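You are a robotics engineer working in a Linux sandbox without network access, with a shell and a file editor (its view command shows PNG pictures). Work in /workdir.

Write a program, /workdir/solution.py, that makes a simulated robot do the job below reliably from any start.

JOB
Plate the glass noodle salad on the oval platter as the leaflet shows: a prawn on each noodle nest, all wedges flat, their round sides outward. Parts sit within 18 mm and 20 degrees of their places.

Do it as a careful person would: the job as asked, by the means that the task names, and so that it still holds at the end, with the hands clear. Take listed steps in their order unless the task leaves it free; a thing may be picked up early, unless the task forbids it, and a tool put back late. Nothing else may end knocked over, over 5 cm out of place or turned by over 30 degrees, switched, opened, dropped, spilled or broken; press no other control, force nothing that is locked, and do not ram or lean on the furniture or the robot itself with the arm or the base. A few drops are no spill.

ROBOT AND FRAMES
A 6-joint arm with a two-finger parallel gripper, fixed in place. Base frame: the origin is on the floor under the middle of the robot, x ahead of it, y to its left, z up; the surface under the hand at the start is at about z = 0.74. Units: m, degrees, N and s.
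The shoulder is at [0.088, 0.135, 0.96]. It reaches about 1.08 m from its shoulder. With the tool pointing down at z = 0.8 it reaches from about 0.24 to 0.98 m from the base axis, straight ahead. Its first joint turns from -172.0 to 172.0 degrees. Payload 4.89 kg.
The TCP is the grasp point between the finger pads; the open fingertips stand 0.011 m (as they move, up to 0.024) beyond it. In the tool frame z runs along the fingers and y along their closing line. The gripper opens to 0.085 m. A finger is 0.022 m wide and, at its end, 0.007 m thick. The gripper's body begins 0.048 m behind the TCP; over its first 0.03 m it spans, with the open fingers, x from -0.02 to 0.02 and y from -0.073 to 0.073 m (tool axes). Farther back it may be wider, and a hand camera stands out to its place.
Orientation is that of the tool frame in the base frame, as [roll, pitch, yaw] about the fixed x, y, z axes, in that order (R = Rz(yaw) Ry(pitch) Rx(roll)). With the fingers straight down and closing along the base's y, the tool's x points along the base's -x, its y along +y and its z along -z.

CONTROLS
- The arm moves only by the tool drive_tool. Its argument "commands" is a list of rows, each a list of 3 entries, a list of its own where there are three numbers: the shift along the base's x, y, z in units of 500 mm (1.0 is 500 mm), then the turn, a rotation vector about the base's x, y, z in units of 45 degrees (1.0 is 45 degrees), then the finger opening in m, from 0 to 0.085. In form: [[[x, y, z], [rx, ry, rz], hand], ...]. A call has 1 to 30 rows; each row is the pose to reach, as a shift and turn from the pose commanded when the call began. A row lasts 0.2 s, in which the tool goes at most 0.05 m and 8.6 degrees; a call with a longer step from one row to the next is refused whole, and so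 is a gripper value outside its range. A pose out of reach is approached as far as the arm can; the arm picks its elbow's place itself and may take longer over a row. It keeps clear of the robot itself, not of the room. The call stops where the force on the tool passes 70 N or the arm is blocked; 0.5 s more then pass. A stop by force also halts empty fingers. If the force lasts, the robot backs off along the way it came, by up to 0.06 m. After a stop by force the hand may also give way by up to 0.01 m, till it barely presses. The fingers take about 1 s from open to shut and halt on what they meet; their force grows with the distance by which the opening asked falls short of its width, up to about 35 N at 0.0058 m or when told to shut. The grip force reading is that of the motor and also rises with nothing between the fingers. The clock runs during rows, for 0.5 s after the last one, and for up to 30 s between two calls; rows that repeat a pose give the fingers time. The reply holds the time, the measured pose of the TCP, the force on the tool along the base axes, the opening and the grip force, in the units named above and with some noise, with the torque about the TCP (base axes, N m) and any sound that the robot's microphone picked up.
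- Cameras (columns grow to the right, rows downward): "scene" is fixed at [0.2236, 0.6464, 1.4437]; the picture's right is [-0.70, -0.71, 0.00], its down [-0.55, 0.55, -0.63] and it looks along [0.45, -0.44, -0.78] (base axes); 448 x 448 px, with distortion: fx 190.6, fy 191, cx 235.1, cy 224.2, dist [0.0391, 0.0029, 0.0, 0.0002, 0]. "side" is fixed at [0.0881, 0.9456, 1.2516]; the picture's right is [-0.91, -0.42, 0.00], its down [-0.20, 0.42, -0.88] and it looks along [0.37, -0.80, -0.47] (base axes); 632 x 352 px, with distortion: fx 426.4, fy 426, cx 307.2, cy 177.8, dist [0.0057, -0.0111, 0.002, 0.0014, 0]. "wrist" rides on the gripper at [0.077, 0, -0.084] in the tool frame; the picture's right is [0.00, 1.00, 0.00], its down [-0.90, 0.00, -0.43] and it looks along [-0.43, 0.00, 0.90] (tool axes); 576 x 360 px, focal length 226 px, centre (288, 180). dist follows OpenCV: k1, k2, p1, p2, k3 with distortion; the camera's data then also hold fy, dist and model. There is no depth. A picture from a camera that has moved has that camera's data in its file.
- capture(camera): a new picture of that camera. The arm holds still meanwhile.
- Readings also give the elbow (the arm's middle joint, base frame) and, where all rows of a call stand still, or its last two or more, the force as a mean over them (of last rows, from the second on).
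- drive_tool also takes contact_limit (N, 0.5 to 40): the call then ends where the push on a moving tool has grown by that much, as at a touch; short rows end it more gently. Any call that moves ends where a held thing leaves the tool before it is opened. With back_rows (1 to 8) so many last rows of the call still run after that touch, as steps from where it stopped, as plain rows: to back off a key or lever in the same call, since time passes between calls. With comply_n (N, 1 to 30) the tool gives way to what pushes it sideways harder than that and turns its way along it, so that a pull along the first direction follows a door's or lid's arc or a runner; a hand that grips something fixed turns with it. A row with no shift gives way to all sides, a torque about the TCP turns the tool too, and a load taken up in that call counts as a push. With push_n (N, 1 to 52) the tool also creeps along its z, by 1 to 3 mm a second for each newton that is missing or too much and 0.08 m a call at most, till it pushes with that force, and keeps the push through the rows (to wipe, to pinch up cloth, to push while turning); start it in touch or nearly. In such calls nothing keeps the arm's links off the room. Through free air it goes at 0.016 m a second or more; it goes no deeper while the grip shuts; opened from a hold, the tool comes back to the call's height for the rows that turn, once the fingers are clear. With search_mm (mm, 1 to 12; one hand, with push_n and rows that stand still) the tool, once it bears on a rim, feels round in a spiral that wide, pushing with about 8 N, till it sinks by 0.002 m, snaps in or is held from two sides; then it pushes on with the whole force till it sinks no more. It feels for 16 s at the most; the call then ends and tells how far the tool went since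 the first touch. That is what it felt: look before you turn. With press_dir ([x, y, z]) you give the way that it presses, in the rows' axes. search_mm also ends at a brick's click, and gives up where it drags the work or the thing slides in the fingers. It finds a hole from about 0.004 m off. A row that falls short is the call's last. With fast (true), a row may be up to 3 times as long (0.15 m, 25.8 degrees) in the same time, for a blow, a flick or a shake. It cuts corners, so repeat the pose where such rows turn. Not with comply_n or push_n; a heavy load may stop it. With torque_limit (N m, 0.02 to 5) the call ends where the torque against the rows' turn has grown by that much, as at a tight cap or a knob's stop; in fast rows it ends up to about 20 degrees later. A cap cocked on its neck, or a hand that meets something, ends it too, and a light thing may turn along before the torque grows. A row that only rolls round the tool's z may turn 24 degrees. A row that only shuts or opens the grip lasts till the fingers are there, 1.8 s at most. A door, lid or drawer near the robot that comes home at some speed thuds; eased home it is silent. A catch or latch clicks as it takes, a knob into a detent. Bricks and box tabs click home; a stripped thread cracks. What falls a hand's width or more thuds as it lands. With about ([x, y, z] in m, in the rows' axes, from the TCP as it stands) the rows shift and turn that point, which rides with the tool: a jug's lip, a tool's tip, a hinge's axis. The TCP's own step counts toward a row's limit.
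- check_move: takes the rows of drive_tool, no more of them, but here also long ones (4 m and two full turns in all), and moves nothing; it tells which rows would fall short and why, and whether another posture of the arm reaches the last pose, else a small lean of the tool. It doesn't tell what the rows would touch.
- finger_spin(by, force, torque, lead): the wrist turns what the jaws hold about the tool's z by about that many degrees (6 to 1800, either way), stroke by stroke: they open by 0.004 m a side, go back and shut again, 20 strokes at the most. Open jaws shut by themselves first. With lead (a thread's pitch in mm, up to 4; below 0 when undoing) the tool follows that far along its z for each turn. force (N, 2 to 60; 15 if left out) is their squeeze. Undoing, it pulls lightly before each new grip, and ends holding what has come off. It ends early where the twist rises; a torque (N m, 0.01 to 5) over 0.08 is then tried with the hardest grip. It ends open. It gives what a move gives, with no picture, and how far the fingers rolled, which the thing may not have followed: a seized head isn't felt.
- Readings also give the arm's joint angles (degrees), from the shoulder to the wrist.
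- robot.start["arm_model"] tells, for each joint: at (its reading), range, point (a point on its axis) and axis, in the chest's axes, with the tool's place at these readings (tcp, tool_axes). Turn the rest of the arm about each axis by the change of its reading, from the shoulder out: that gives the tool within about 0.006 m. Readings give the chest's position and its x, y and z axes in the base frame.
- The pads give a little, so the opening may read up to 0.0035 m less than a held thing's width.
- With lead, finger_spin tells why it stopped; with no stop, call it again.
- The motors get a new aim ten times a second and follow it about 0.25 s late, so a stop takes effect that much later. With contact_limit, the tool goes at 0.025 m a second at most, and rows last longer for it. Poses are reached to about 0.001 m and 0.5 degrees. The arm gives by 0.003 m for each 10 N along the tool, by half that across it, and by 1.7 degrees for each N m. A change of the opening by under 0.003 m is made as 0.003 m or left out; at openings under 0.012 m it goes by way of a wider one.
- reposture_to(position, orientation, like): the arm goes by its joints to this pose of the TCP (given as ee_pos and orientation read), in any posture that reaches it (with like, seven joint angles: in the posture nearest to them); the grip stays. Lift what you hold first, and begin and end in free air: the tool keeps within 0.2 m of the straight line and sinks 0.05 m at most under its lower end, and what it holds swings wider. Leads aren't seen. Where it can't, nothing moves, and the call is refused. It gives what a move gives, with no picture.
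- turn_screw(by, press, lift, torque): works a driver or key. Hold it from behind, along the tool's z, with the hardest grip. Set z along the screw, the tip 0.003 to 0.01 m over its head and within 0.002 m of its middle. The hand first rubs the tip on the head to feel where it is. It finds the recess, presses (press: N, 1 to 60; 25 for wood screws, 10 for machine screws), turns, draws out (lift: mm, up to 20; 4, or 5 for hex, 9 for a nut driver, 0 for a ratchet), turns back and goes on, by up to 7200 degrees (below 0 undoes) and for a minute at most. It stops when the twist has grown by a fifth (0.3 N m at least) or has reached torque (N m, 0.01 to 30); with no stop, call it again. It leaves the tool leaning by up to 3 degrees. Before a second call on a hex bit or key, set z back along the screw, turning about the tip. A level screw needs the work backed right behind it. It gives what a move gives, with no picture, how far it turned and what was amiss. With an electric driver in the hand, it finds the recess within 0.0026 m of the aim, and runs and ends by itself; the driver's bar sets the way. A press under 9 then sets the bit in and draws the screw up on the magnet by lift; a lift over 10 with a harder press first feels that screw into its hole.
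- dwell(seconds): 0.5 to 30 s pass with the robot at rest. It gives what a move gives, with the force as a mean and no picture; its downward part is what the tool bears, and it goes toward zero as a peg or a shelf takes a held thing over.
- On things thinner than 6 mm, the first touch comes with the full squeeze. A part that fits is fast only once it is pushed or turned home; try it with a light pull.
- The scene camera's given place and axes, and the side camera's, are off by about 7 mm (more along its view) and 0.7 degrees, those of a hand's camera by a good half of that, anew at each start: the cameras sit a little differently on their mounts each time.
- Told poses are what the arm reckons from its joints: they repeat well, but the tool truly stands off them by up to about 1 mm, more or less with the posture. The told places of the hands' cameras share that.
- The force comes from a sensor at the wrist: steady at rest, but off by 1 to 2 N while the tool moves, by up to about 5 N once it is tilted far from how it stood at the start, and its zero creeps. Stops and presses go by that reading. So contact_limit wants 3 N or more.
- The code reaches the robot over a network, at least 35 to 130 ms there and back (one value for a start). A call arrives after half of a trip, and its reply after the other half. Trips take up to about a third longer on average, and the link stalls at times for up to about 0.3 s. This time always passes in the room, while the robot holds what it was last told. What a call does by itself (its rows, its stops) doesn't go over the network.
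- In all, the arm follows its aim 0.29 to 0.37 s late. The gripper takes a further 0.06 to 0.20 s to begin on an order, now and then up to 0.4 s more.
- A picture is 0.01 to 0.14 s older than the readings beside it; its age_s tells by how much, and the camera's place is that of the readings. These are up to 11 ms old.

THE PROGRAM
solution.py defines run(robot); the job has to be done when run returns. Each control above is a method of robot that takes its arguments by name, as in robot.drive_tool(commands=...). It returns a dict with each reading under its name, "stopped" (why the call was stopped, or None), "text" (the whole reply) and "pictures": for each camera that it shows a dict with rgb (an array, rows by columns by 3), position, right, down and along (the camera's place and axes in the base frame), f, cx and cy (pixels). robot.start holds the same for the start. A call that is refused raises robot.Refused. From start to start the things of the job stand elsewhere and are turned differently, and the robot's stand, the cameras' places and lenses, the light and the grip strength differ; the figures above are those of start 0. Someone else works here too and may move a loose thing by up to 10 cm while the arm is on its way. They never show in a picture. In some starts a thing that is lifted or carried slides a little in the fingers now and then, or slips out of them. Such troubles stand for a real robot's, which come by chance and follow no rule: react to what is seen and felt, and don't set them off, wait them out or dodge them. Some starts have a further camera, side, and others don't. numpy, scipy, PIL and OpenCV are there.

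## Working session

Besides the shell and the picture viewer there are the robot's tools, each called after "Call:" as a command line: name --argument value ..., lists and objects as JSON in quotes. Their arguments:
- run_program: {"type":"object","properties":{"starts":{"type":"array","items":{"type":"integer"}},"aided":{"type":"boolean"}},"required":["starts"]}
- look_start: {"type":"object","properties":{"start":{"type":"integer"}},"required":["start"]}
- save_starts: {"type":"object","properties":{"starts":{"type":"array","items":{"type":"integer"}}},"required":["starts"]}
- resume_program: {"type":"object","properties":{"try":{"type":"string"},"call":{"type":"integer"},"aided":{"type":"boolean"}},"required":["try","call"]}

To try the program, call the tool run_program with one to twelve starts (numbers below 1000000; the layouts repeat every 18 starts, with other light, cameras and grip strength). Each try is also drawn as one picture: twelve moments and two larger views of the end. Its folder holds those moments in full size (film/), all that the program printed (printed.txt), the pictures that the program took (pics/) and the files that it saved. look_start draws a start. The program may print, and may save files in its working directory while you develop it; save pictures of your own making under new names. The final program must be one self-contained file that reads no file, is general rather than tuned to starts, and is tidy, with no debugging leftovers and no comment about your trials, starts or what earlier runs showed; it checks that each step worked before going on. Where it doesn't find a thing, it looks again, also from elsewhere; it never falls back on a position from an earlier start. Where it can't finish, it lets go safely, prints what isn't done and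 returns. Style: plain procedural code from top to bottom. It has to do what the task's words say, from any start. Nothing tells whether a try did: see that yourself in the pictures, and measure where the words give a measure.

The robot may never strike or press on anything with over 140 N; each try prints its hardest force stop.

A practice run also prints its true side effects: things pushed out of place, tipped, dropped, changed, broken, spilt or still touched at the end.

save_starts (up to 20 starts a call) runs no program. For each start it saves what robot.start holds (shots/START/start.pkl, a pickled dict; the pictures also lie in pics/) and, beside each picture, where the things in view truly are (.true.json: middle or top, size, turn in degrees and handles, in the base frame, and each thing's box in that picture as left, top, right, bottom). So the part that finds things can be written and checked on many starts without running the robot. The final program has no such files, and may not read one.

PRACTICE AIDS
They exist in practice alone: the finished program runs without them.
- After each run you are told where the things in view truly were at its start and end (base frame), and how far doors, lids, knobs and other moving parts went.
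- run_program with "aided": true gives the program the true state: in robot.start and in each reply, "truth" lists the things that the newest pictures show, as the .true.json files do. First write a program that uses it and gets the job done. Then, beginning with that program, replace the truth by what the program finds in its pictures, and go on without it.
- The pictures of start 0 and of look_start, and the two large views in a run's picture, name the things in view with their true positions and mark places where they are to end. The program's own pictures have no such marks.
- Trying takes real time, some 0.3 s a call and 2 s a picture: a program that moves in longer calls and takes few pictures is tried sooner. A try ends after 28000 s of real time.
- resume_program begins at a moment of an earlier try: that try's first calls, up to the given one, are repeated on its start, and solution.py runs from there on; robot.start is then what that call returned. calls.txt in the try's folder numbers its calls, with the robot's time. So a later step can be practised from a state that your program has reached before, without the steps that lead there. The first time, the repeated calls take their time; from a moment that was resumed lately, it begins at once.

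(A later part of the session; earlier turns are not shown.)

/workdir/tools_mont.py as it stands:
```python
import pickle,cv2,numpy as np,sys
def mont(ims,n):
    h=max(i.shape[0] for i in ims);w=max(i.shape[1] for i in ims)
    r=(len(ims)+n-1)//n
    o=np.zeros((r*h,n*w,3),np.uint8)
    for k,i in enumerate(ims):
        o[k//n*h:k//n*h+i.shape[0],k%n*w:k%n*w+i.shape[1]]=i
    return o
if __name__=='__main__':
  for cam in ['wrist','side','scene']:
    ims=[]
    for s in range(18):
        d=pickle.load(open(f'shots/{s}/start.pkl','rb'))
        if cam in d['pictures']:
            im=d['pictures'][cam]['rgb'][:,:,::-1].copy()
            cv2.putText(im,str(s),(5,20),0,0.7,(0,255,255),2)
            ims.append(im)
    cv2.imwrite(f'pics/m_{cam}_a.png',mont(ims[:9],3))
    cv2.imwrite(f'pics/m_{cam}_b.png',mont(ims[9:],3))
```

View /workdir/pics/m_wrist_a.png

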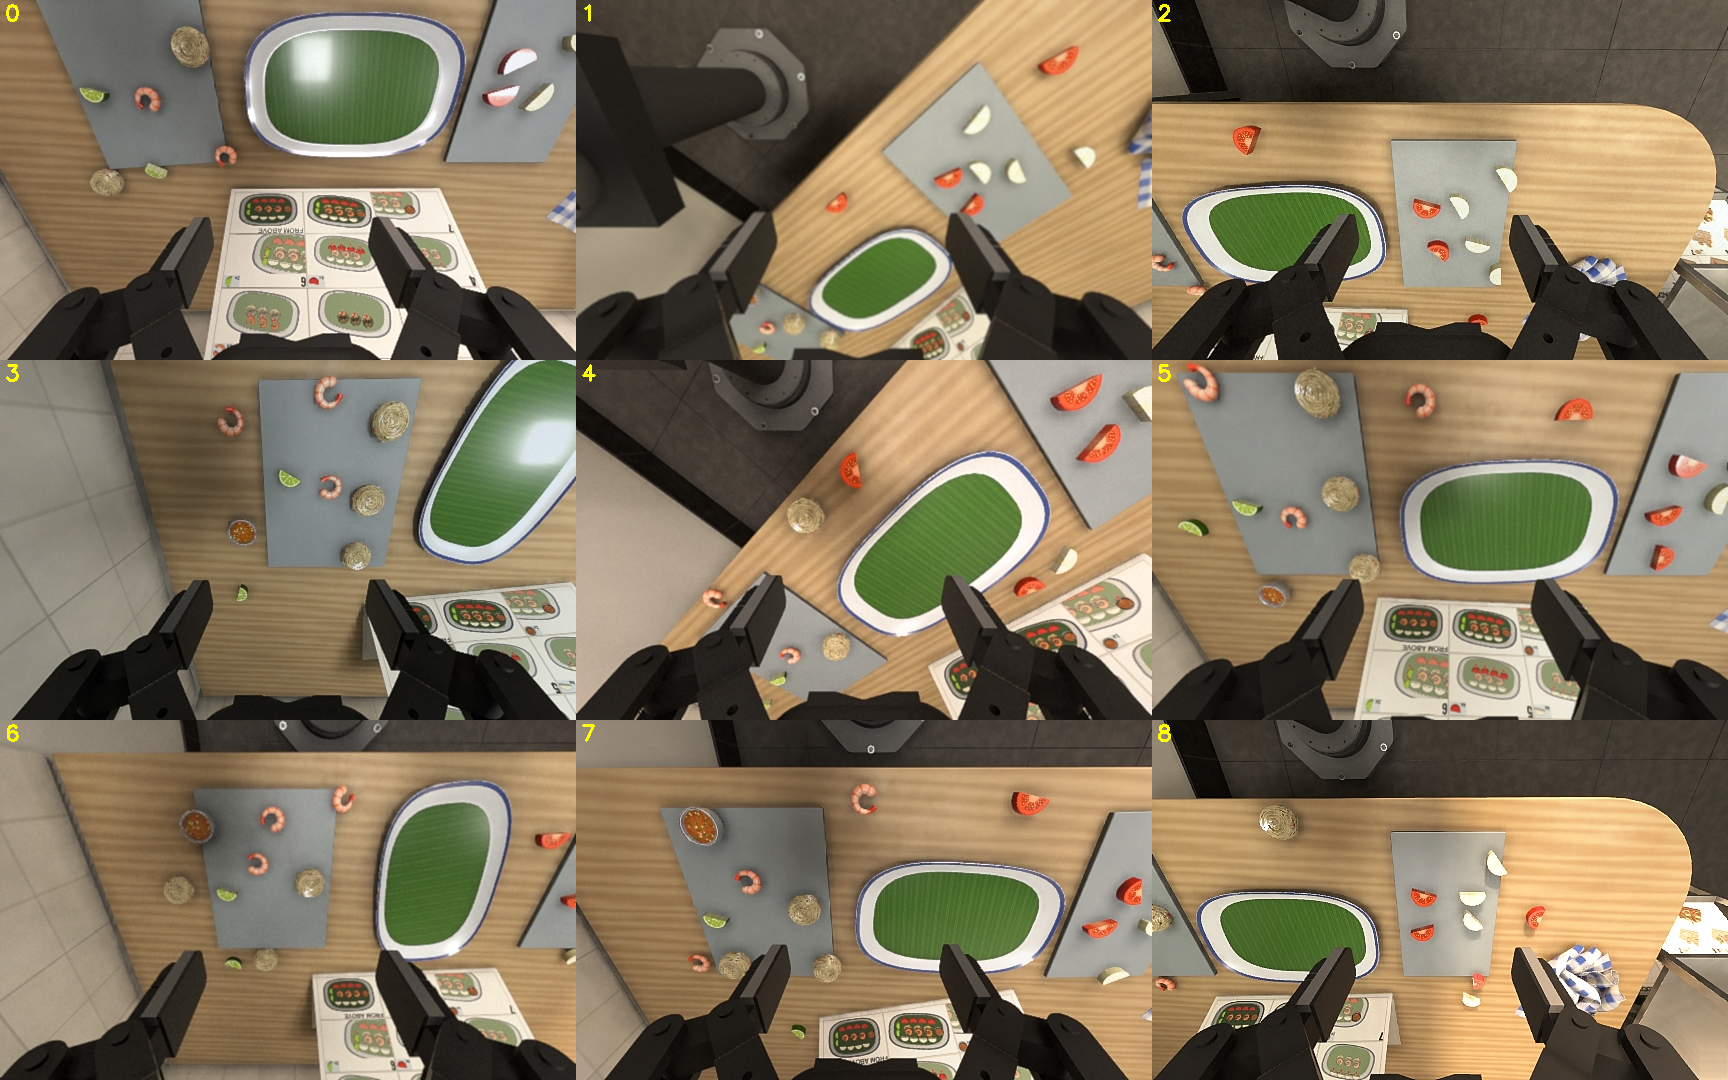

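View /workdir/pics/m_side_a.png

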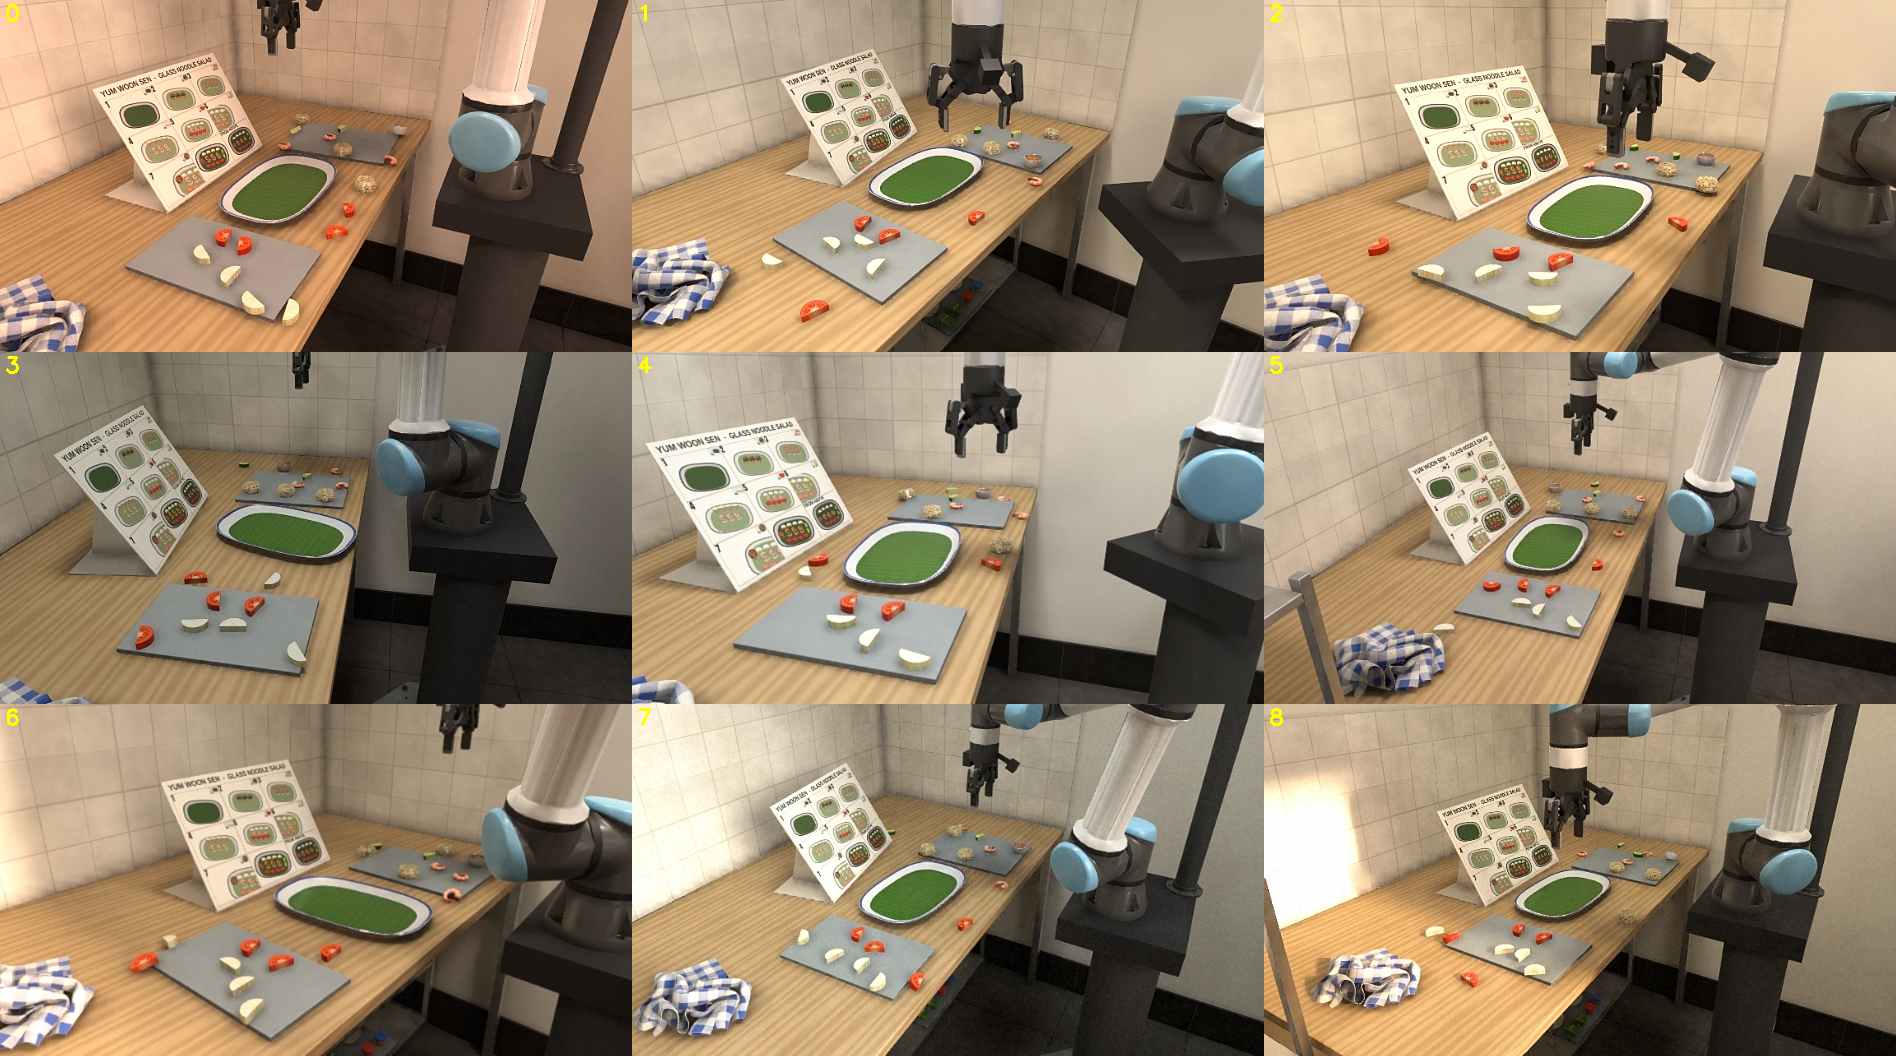

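View /workdir/pics/m_side_b.png

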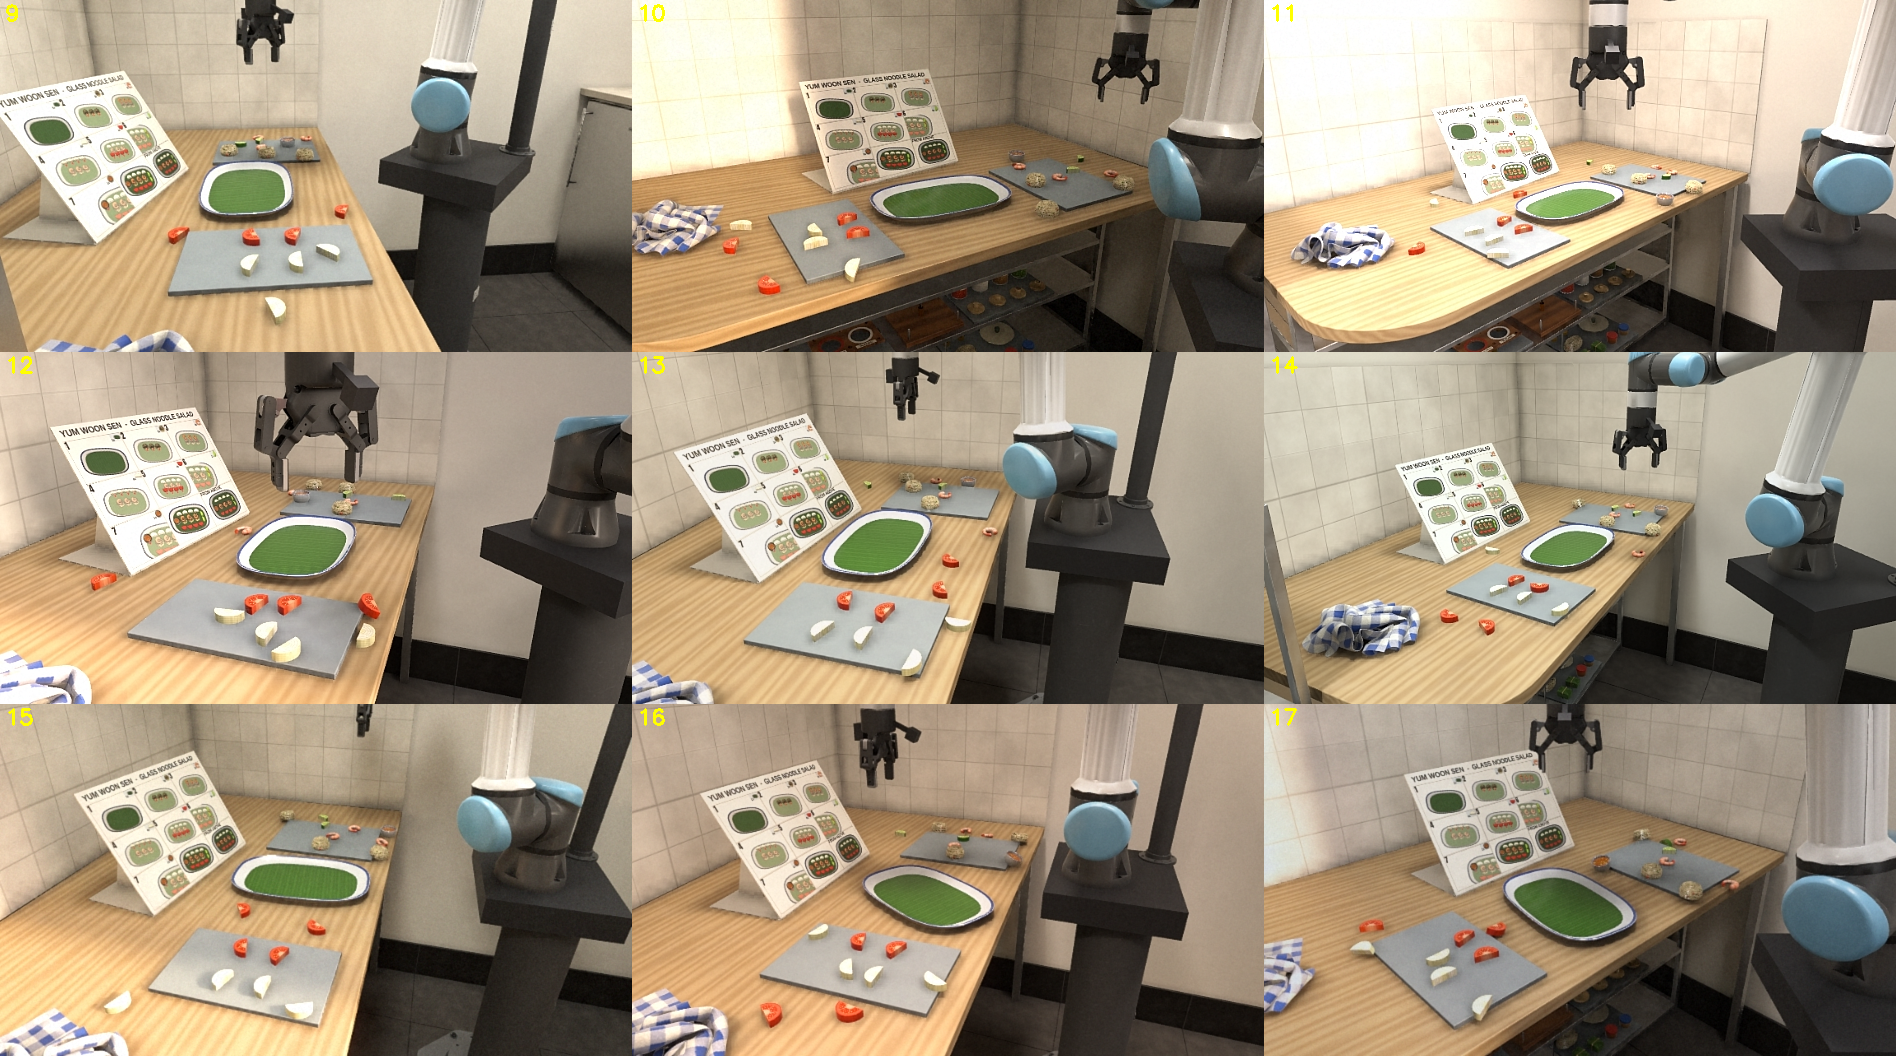

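View /workdir/pics/m_scene_a.png

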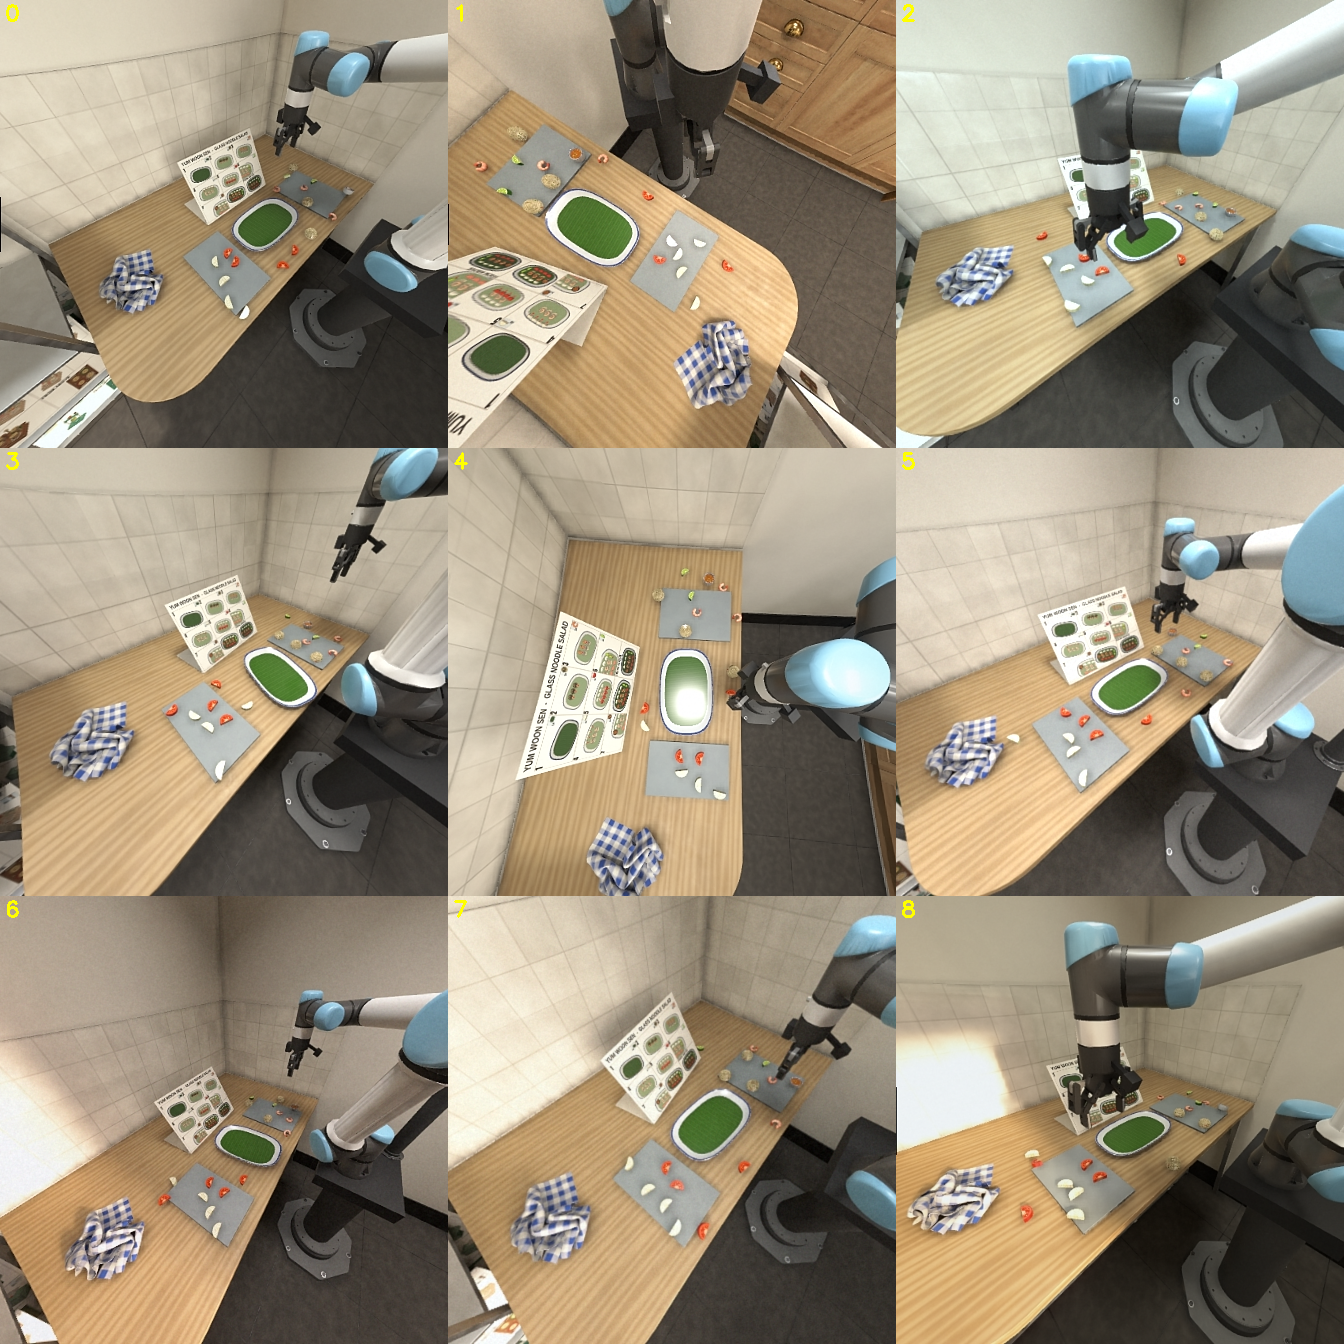

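```bash
cd /workdir; python3 -c "
import cv2,scipy,numpy,PIL;print(cv2.__version__,scipy.__version__,numpy.__version__,PIL.__version__)
"; python3 -c "import torch" ; python3 -c "import sklearn"; python3 -c "import matplotlib"; python3 -c "import numba"; which gcc g++ cc; free -g; ls
```

```text
4.12.0 1.16.1 2.3.5 12.3.0
               total        used        free      shared  buff/cache   available
Mem:               3           0           3           0           0           3
Swap:              0           0           0
pics
shots
start0
tools_mont.pyTraceback (most recent call last):
  File "<string>", line 1, in <module>
    import torch
ModuleNotFoundError: No module named 'torch'
Traceback (most recent call last):
  File "<string>", line 1, in <module>
    import sklearn
ModuleNotFoundError: No module named 'sklearn'
Traceback (most recent call last):
  File "<string>", line 1, in <module>
    import matplotlib
ModuleNotFoundError: No module named 'matplotlib'
Traceback (most recent call last):
  File "<string>", line 1, in <module>
    import numba
ModuleNotFoundError: No module named 'numba'
which: no gcc in (/usr/local/sbin:/usr/local/bin:/usr/sbin:/usr/bin:/sbin:/bin)
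which: no g++ in (/usr/local/sbin:/usr/local/bin:/usr/sbin:/usr/bin:/sbin:/bin)
which: no cc in (/usr/local/sbin:/usr/local/bin:/usr/sbin:/usr/bin:/sbin:/bin)
```

```bash
cd /workdir; cat > lib0.py <<'E'
import numpy as np, pickle, cv2
from scipy.spatial.transform import Rotation as Rot
DOWN=np.diag([-1.,1.,-1.])
class S: pass
def init(robot):
    S.p=np.array(robot.start['ee_pos']); S.R=Rot.from_euler('xyz',robot.start['orientation'],degrees=True).as_matrix(); S.g=0.085
def Rz(a): return Rot.from_euler('z',a,degrees=True).as_matrix()
def Ry(a): return Rot.from_euler('y',a,degrees=True).as_matrix()
def go(robot,p,R,g=None,step=0.045,**kw):
    p=np.array(p,float)
    if g is not None: S.g=g
    while True:
        d=p-S.p; rv=Rot.from_matrix(R@S.R.T).as_rotvec(degrees=True)
        n=max(1,int(np.ceil(max(np.linalg.norm(d)/step,np.linalg.norm(rv)/8.0))))
        m=min(n,30)
        rows=[[list(d*k/n/0.5),list(rv*k/n/45),S.g] for k in range(1,m+1)]
        r=robot.drive_tool(commands=rows,**kw)
        S.p=S.p+d*m/n; S.R=Rot.from_rotvec(rv*m/n,degrees=True).as_matrix()@S.R
        if r['stopped']:
            print('stopped',r['text']); S.p=np.array(r['ee_pos']); return r
        if m==n: return r
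CAM=np.array([0.077,0,-0.084])
E
cat lib0.py > solution.py; cat >> solution.py <<'E'
def run(robot):
    init(robot)
    out=[]
    R=Ry(-34.5)@DOWN
    n=np.array([-0.866,0,0.5]); up=np.array([0.5,0,0.866])
    r=go(robot,[0.55,0.13,1.05],R)
    print(r['text'], r.keys(), r['pictures'].keys())
    for dist,vs,ys in [(0.30,[0.11],[0.13]),(0.19,[0.20,0.11,0.03],[0.27,0.13,-0.01])]:
        for v in vs:
            for y in ys:
                c=np.array([0.705,y,0.745])+up*(v+0.05)+n*dist
                r=go(robot,c-R@CAM,R)
                r=robot.capture(camera='wrist')
                out.append(r)
    print(r['text'])
    pickle.dump(out,open('leaf.pkl','wb'))
E
```

```text
(no output)
```

Call:
run_program --starts '[0]' --aided true

```text
start 0: the program ran to its end; ended at 22 s after 21 calls; force stops 0; side effects: none; picture: runs/002_start0/film.png
truly, at the start (base frame, m): oval platter middle [0.522, 0.136, 0.751], turned -90.0 degrees; glass noodle nest middle [0.342, 0.039, 0.753], turned 121.0 degrees; prawn middle [0.631, -0.082, 0.757], turned 17.0 degrees; glass noodle nest middle [0.459, -0.113, 0.763], turned 34.0 degrees; prawn middle [0.534, -0.198, 0.757], turned -6.0 degrees; glass noodle nest middle [0.687, -0.319, 0.753], turned -42.0 degrees; prawn middle [0.323, -0.123, 0.752], turned 87.0 degrees; tomato wedge middle [0.338, 0.253, 0.746], turned -136.0 degrees; onion wedge middle [0.381, 0.513, 0.756], turned -24.0 degrees; tomato wedge middle [0.472, 0.383, 0.756], turned 117.0 degrees; onion wedge middle [0.452, 0.47, 0.756], turned -90.0 degrees; tomato wedge middle [0.528, 0.38, 0.756], turned -73.0 degrees; onion wedge middle [0.531, 0.445, 0.756], turned -34.0 degrees; tomato wedge middle [0.341, 0.16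, 0.746], turned 120.0 degrees; onion wedge middle [0.317, 0.492, 0.746], turned 104.0 degrees; lime wedge middle [0.528, -0.282, 0.756], turned -103.0 degrees
truly, at the end (base frame, m): oval platter middle [0.522, 0.136, 0.751], turned -90.0 degrees; glass noodle nest middle [0.342, 0.039, 0.753], turned 121.0 degrees; prawn middle [0.631, -0.082, 0.757], turned 17.0 degrees; glass noodle nest middle [0.459, -0.113, 0.763], turned 34.0 degrees; prawn middle [0.534, -0.198, 0.757], turned -6.0 degrees; glass noodle nest middle [0.687, -0.319, 0.753], turned -42.0 degrees; prawn middle [0.323, -0.123, 0.752], turned 87.0 degrees; tomato wedge middle [0.338, 0.253, 0.746], turned -136.0 degrees; onion wedge middle [0.381, 0.513, 0.756], turned -24.0 degrees; tomato wedge middle [0.472, 0.383, 0.756], turned 117.0 degrees; onion wedge middle [0.452, 0.47, 0.756], turned -90.0 degrees; tomato wedge middle [0.528, 0.38, 0.756], turned -73.0 degrees; onion wedge middle [0.531, 0.445, 0.756], turned -34.0 degrees; tomato wedge middle [0.341, 0.16, 0.746], turned 120.0 degrees; onion wedge middle [0.317, 0.492, 0.746], turned 104.0 degrees; lime wedge middle [0.528, -0.282, 0.756], turned -103.0 degrees
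time: 1.7
ee_pos: [0.5498, 0.1299, 1.0503]
orientation: [-179.9, 34.6, 179.9]
force: [-1.3, 1.1, -1.0]
moment: [-0.1, -0.22, -0.12]
finger_gap: 0.0851
grip_force: 0.0
joint angles: [-0.6, -10.4, 0.0, 128.6, 152.8, 89.9, -0.4]
elbow: [-0.016, 0.0079, 1.378]
joints allow a turn about the tool's z of: [170.0, -170.0]
chest position: [-0.0001, -0.0001, 0.9599]
chest axes: [[1.0, 0.0001, 0.0001], [-0.0001, 1.0, 0.0], [-0.0001, 0.0, 1.0]] dict_keys(['stopped', 'text', 'time', 'ee_pos', 'orientation', 'force', 'moment', 'finger_gap', 'grip_force', 'joint angles', 'elbow', "joints allow a turn about the tool's z of", 'chest position', 'chest axes', 'truth', 'pictures']) dict_keys([])
taken
```

```bash
cd /workdir; ls -R runs/002_start0 | head -80; cat runs/002_start0/calls.txt | head
```

```text
runs/002_start0:
calls.txt
film
film.png
leaf.pkl
pics
printed.txt
solution.py

runs/002_start0/film:
00_0s.png
01_0s.png
02_5s.png
03_5s.png
04_5s.png
05_12s.png
06_12s.png
07_18s.png
08_18s.png
09_18s.png
10_22s.png
11_22s.png

runs/002_start0/pics:
000_scene.json
000_scene.png
000_side.json
000_side.png
000_wrist.json
000_wrist.png
003_wrist.json
003_wrist.png
005_wrist.json
005_wrist.png
008_wrist.json
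008_wrist.png
010_wrist.json
010_wrist.png
013_wrist.json
013_wrist.png
015_wrist.json
015_wrist.png
017_wrist.json
017_wrist.png
020_wrist.json
020_wrist.png
022_wrist.json
022_wrist.png
024_wrist.json
024_wrist.png
1 1.7 s drive_tool
2 3.0 s drive_tool
3 3.2 s capture
4 4.9 s drive_tool
5 5.0 s capture
6 6.6 s drive_tool
7 6.8 s capture
8 9.2 s drive_tool
9 9.3 s capture
10 12.3 s drive_tool
```

View /workdir/runs/002_start0/film.png

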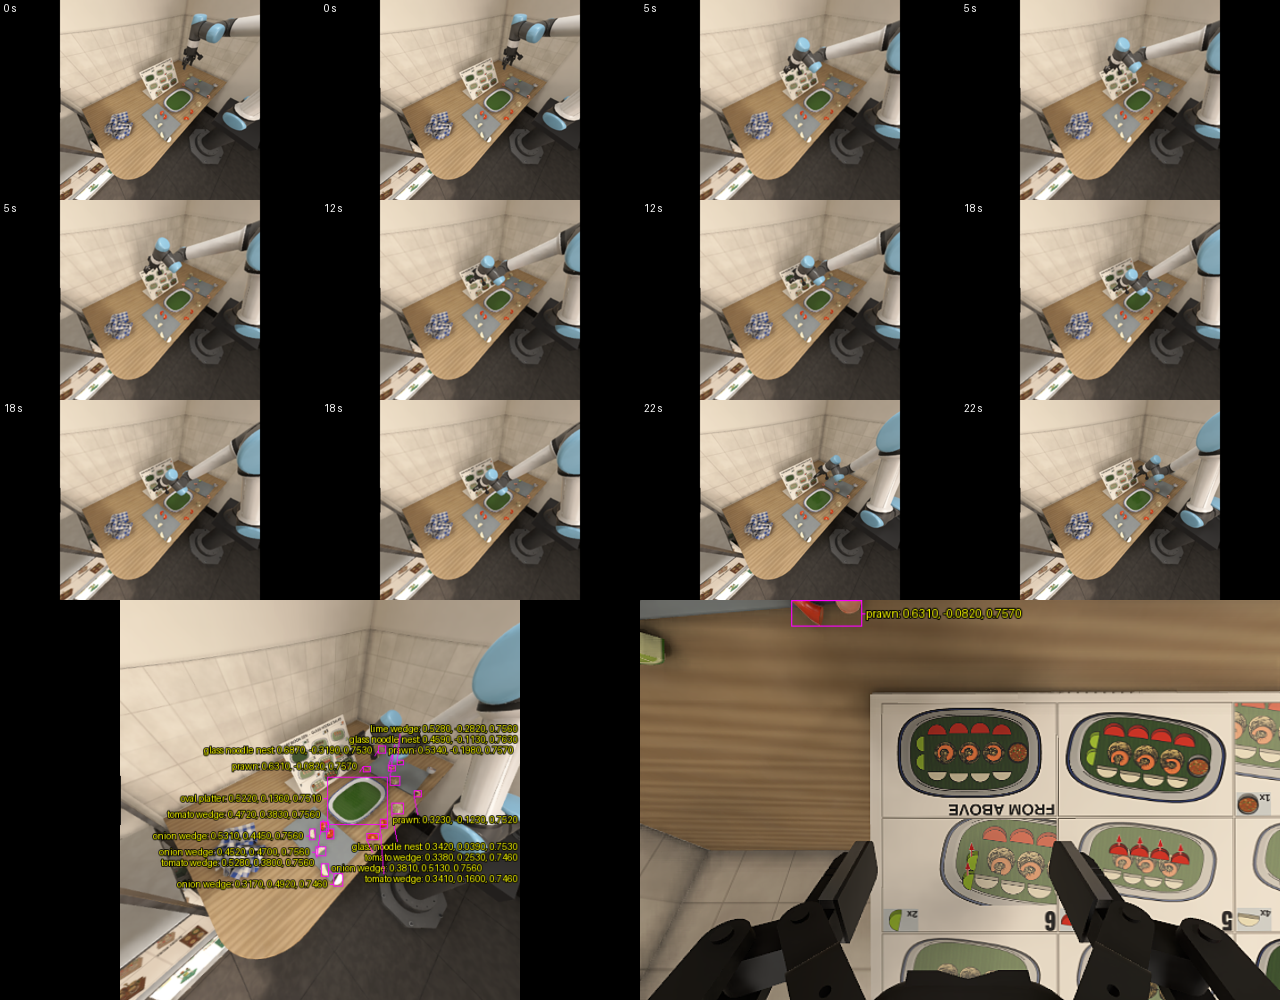

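```bash
cd /workdir; python3 -c "
import cv2,glob
from tools_mont import mont
fs=sorted(glob.glob('runs/002_start0/pics/0*_wrist.png'))[1:]
ims=[cv2.rotate(cv2.imread(f),cv2.ROTATE_180) for f in fs]
cv2.imwrite('pics/leaf_all.png',mont(ims[1:],3))
cv2.imwrite('pics/leaf_0.png',cv2.resize(ims[0],None,fx=3,fy=3,interpolation=cv2.INTER_CUBIC))
"
```

```text
(no output)
```

View /workdir/pics/leaf_all.png

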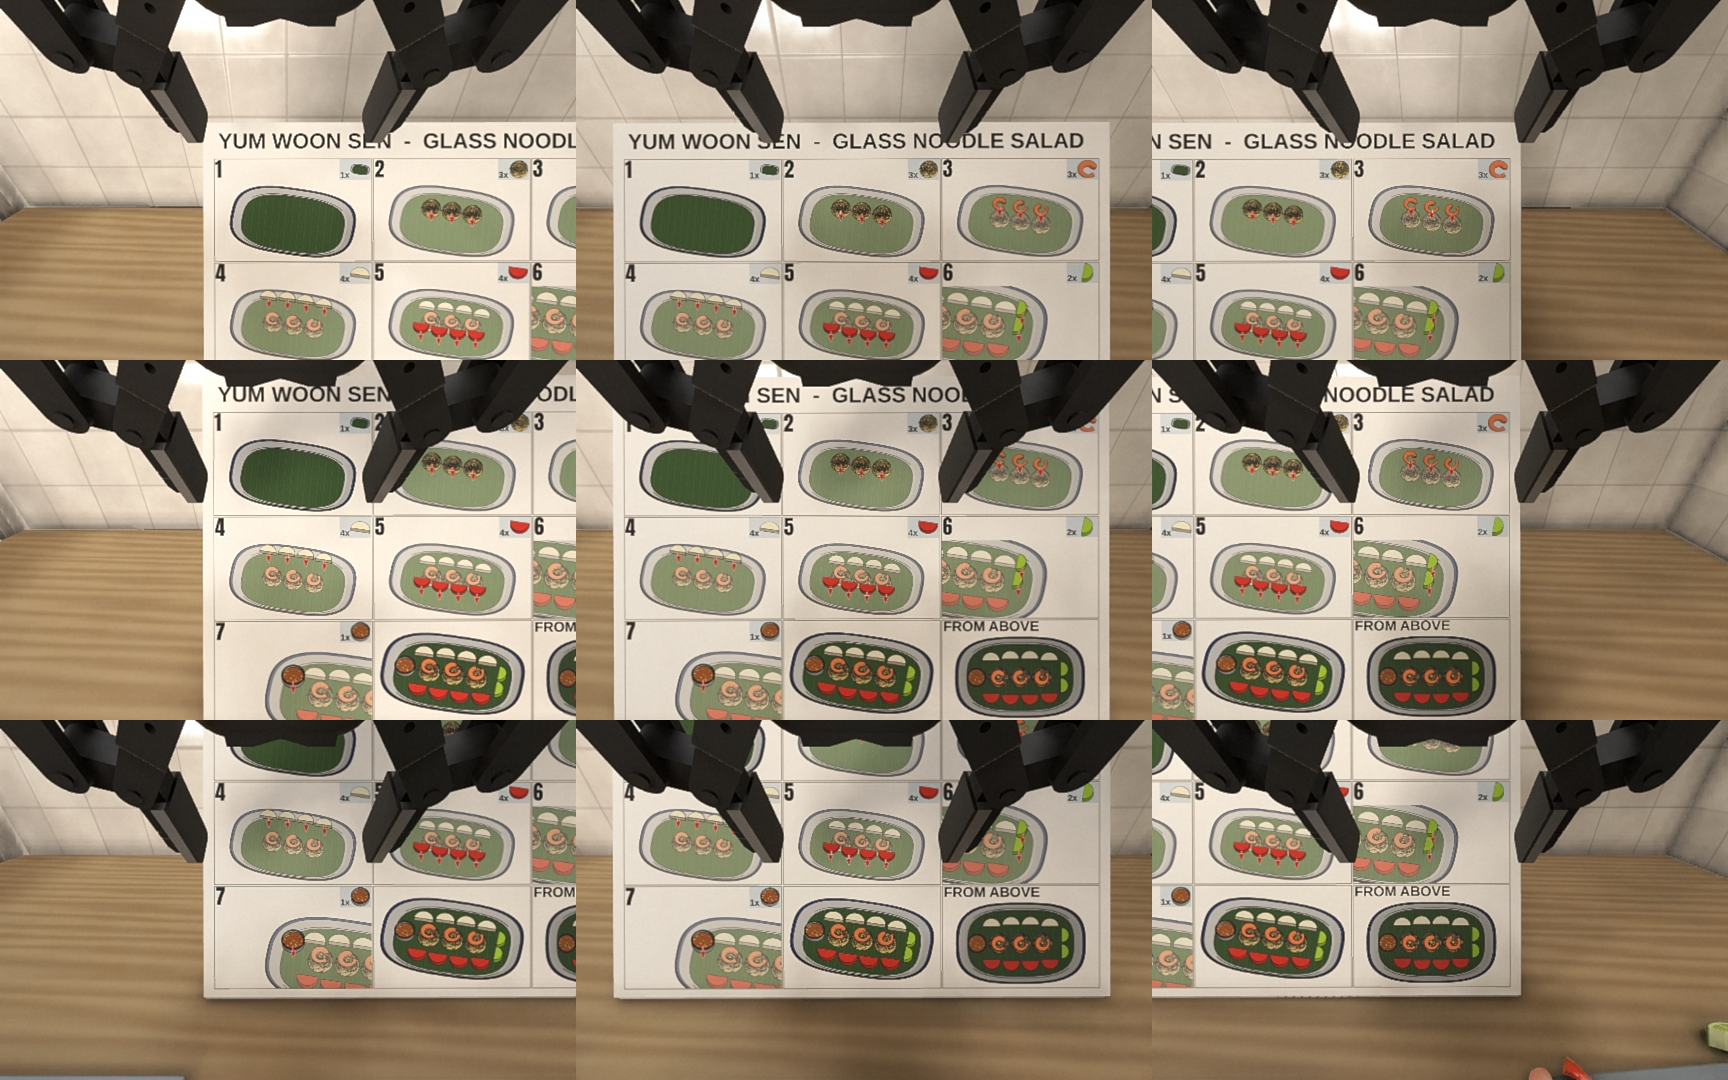

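```bash
cd /workdir; cat lib0.py > solution.py; cat >> solution.py <<'E'
def run(robot):
    init(robot)
    out=[]
    R=Ry(-34.5)@DOWN
    n=np.array([-0.866,0,0.5]); up=np.array([0.5,0,0.866])
    r=go(robot,[0.55,0.13,1.05],R)
    rng=np.random.default_rng(0)
    for y0,v0,k in [(0.0,0.07,8),(0.13,0.07,1),(0.0,0.25,1)]:
        for i in range(k):
            c=np.array([0.705,y0+rng.uniform(-.015,.015),0.745])+up*(v0+rng.uniform(-.005,.01))+n*0.138
            r=go(robot,c-R@CAM,R)
            robot.dwell(seconds=0.5)
            out.append(robot.capture(camera='wrist'))
    pickle.dump(out,open('leaf.pkl','wb'))
    go(robot,[0.55,0.13,1.05],R)
    out=[]
    for x,y,z in [(0.56,0.136,0.93),(0.342,0.039,0.81),(0.631,-0.082,0.81),(0.534,-0.198,0.81),(0.323,-0.123,0.81),(0.528,-0.282,0.81),(0.36,-0.32,0.83),(0.65,-0.22,0.82),(0.338,0.253,0.81),(0.472,0.383,0.81),(0.452,0.47,0.81),(0.33,0.5,0.81)]:
        go(robot,[x+0.03,y,z+0.03],DOWN)
        go(robot,[x+0.03,y,z],DOWN)
        r=robot.capture(camera='wrist'); out.append(r)
        print([(t['name'],t['centre']) for t in r['truth']['things']] if isinstance(r['truth'],dict) else r['truth'])
    pickle.dump(out,open('close.pkl','wb'))
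E
```

```text
(no output)
```

Call:
run_program --starts '[0]' --aided true

```text
start 0: the program ran to its end; ended at 66 s after 68 calls; force stops 0; side effects: none; picture: runs/003_start0/film.png
truly, at the start (base frame, m): oval platter middle [0.522, 0.136, 0.751], turned -90.0 degrees; glass noodle nest middle [0.342, 0.039, 0.753], turned 121.0 degrees; prawn middle [0.631, -0.082, 0.757], turned 17.0 degrees; glass noodle nest middle [0.459, -0.113, 0.763], turned 34.0 degrees; prawn middle [0.534, -0.198, 0.757], turned -6.0 degrees; glass noodle nest middle [0.687, -0.319, 0.753], turned -42.0 degrees; prawn middle [0.323, -0.123, 0.752], turned 87.0 degrees; tomato wedge middle [0.338, 0.253, 0.746], turned -136.0 degrees; onion wedge middle [0.381, 0.513, 0.756], turned -24.0 degrees; tomato wedge middle [0.472, 0.383, 0.756], turned 117.0 degrees; onion wedge middle [0.452, 0.47, 0.756], turned -90.0 degrees; tomato wedge middle [0.528, 0.38, 0.756], turned -73.0 degrees; onion wedge middle [0.531, 0.445, 0.756], turned -34.0 degrees; tomato wedge middle [0.341, 0.16, 0.746], turned 120.0 degrees; onion wedge middle [0.317, 0.492, 0.746], turned 104.0 degrees; lime wedge middle [0.528, -0.282, 0.756], turned -103.0 degrees
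truly, at the end (base frame, m): oval platter middle [0.522, 0.136, 0.751], turned -90.0 degrees; glass noodle nest middle [0.342, 0.039, 0.753], turned 121.0 degrees; prawn middle [0.631, -0.082, 0.757], turned 17.0 degrees; glass noodle nest middle [0.459, -0.113, 0.763], turned 34.0 degrees; prawn middle [0.534, -0.198, 0.757], turned -6.0 degrees; glass noodle nest middle [0.687, -0.319, 0.753], turned -42.0 degrees; prawn middle [0.323, -0.123, 0.752], turned 87.0 degrees; tomato wedge middle [0.338, 0.253, 0.746], turned -136.0 degrees; onion wedge middle [0.381, 0.513, 0.756], turned -24.0 degrees; tomato wedge middle [0.472, 0.383, 0.756], turned 117.0 degrees; onion wedge middle [0.452, 0.47, 0.756], turned -90.0 degrees; tomato wedge middle [0.528, 0.38, 0.756], turned -73.0 degrees; onion wedge middle [0.531, 0.445, 0.756], turned -34.0 degrees; tomato wedge middle [0.341, 0.16, 0.746], turned 120.0 degrees; onion wedge middle [0.317, 0.492, 0.746], turned 104.0 degrees; lime wedge middle [0.528, -0.282, 0.756], turned -103.0 degrees
13], 'yaw': 104.0, 'tilt': 0, 'foot_top_z': [0.74, 0.753]}, {'name': 'lime wedge', 'centre': [0.528, -0.282, 0.756], 'size': [0.038, 0.019, 0.013], 'yaw': -103.0, 'tilt': 0, 'foot_top_z': [0.75, 0.763]}]
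[{'name': 'oval platter', 'centre': [0.522, 0.136, 0.751], 'size': [0.346, 0.216, 0.022], 'yaw': -90.0, 'tilt': 0, 'foot_top_z': [0.74, 0.762]}, {'name': 'glass noodle nest', 'centre': [0.342, 0.039, 0.753], 'size': [0.052, 0.051, 0.026], 'yaw': 121.0, 'tilt': 0, 'foot_top_z': [0.74, 0.766]}, {'name': 'prawn', 'centre': [0.631, -0.082, 0.757], 'size': [0.039, 0.039, 0.013], 'yaw': 17.0, 'tilt': 0, 'foot_top_z': [0.75, 0.763]}, {'name': 'glass noodle nest', 'centre': [0.459, -0.113, 0.763], 'size': [0.052, 0.051, 0.026], 'yaw': 34.0, 'tilt': 0, 'foot_top_z': [0.75, 0.776]}, {'name': 'prawn', 'centre': [0.534, -0.198, 0.757], 'size': [0.039, 0.039, 0.013], 'yaw': -6.0, 'tilt': 0, 'foot_top_z': [0.75, 0.763]}, {'name': 'glass noodle nest', 'centre': [0.687, -0.319, 0.753], 'size': [0.052, 0.051, 0.026], 'yaw': -42.0, 'tilt': 0, 'foot_top_z': [0.74, 0.766]}, {'name': 'prawn', 'centre': [0.323, -0.123, 0.752], 'size': [0.039, 0.039, 0.013], 'yaw': 87.0, 'tilt': 21, 'foot_top_z': [0.738, 0.766]}, {'name': 'tomato wedge', 'centre': [0.338, 0.253, 0.746], 'size': [0.046, 0.025, 0.013], 'yaw': -136.0, 'tilt': 0, 'foot_top_z': [0.74, 0.753]}, {'name': 'onion wedge', 'centre': [0.381, 0.513, 0.756], 'size': [0.046, 0.021, 0.013], 'yaw': -24.0, 'tilt': 0, 'foot_top_z': [0.75, 0.763]}, {'name': 'tomato wedge', 'centre': [0.472, 0.383, 0.756], 'size': [0.046, 0.025, 0.013], 'yaw': 117.0, 'tilt': 0, 'foot_top_z': [0.75, 0.763]}, {'name': 'onion wedge', 'centre': [0.452, 0.47, 0.756], 'size': [0.046, 0.021, 0.013], 'yaw': -90.0, 'tilt': 0, 'foot_top_z': [0.75, 0.763]}, {'name': 'tomato wedge', 'centre': [0.528, 0.38, 0.756], 'size': [0.046, 0.025, 0.013], 'yaw': -73.0, 'tilt': 0, 'foot_top_z': [0.75, 0.763]}, {'name': 'onion wedge', 'centre': [0.531, 0.445, 0.756], 'size': [0.046, 0.021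, 0.013], 'yaw': -34.0, 'tilt': 0, 'foot_top_z': [0.75, 0.763]}, {'name': 'tomato wedge', 'centre': [0.341, 0.16, 0.746], 'size': [0.046, 0.025, 0.013], 'yaw': 120.0, 'tilt': 0, 'foot_top_z': [0.74, 0.753]}, {'name': 'onion wedge', 'centre': [0.317, 0.492, 0.746], 'size': [0.046, 0.021, 0.013], 'yaw': 104.0, 'tilt': 0, 'foot_top_z': [0.74, 0.753]}, {'name': 'lime wedge', 'centre': [0.528, -0.282, 0.756], 'size': [0.038, 0.019, 0.013], 'yaw': -103.0, 'tilt': 0, 'foot_top_z': [0.75, 0.763]}]
```

```bash
cd /workdir; python3 -c "
import cv2,glob,pickle,numpy as np
from tools_mont import mont
L=pickle.load(open('runs/003_start0/leaf.pkl','rb'))
ims=[cv2.rotate(r['pictures']['wrist']['rgb'][:,:,::-1],cv2.ROTATE_180) for r in L]
# super-resolution of the plan view
K=6
ref=cv2.resize(ims[0],None,fx=K,fy=K,interpolation=cv2.INTER_CUBIC)
cv2.imwrite('pics/l0.png',ims[0])
g0=cv2.cvtColor(ims[0],cv2.COLOR_BGR2GRAY)
sift=cv2.SIFT_create(); k0,d0=sift.detectAndCompute(g0,None)
acc=[]
for im in ims[:8]:
    g=cv2.cvtColor(im,cv2.COLOR_BGR2GRAY)
    k,d=sift.detectAndCompute(g,None)
    m=[a for a,b in cv2.BFMatcher().knnMatch(d,d0,k=2) if a.distance<.7*b.distance and k0[a.trainIdx].pt[1]>150]
    H,_=cv2.findHomography(np.float32([k[a.queryIdx].pt for a in m]),np.float32([k0[a.trainIdx].pt for a in m]),cv2.RANSAC,1.0)
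    S=np.array([[K,0,(K-1)/2],[0,K,(K-1)/2],[0,0,1]])
    acc.append(cv2.warpPerspective(im,S@H,ref.shape[1::-1],flags=cv2.INTER_LANCZOS4).astype(np.float32))
a=np.median(acc,0)
a=a+1.0*(a-cv2.GaussianBlur(a,(0,0),5))
a=np.clip(a*1.3,0,255).astype(np.uint8)
cv2.imwrite('pics/sr_full.png',a)
cv2.imwrite('pics/sr.png',a[140*K:330*K,150*K:430*K])
C=pickle.load(open('runs/003_start0/close.pkl','rb'))
cv2.imwrite('pics/close.png',mont([r['pictures']['wrist']['rgb'][:,:,::-1] for r in C],3))
"
```

```text
(no output)
```

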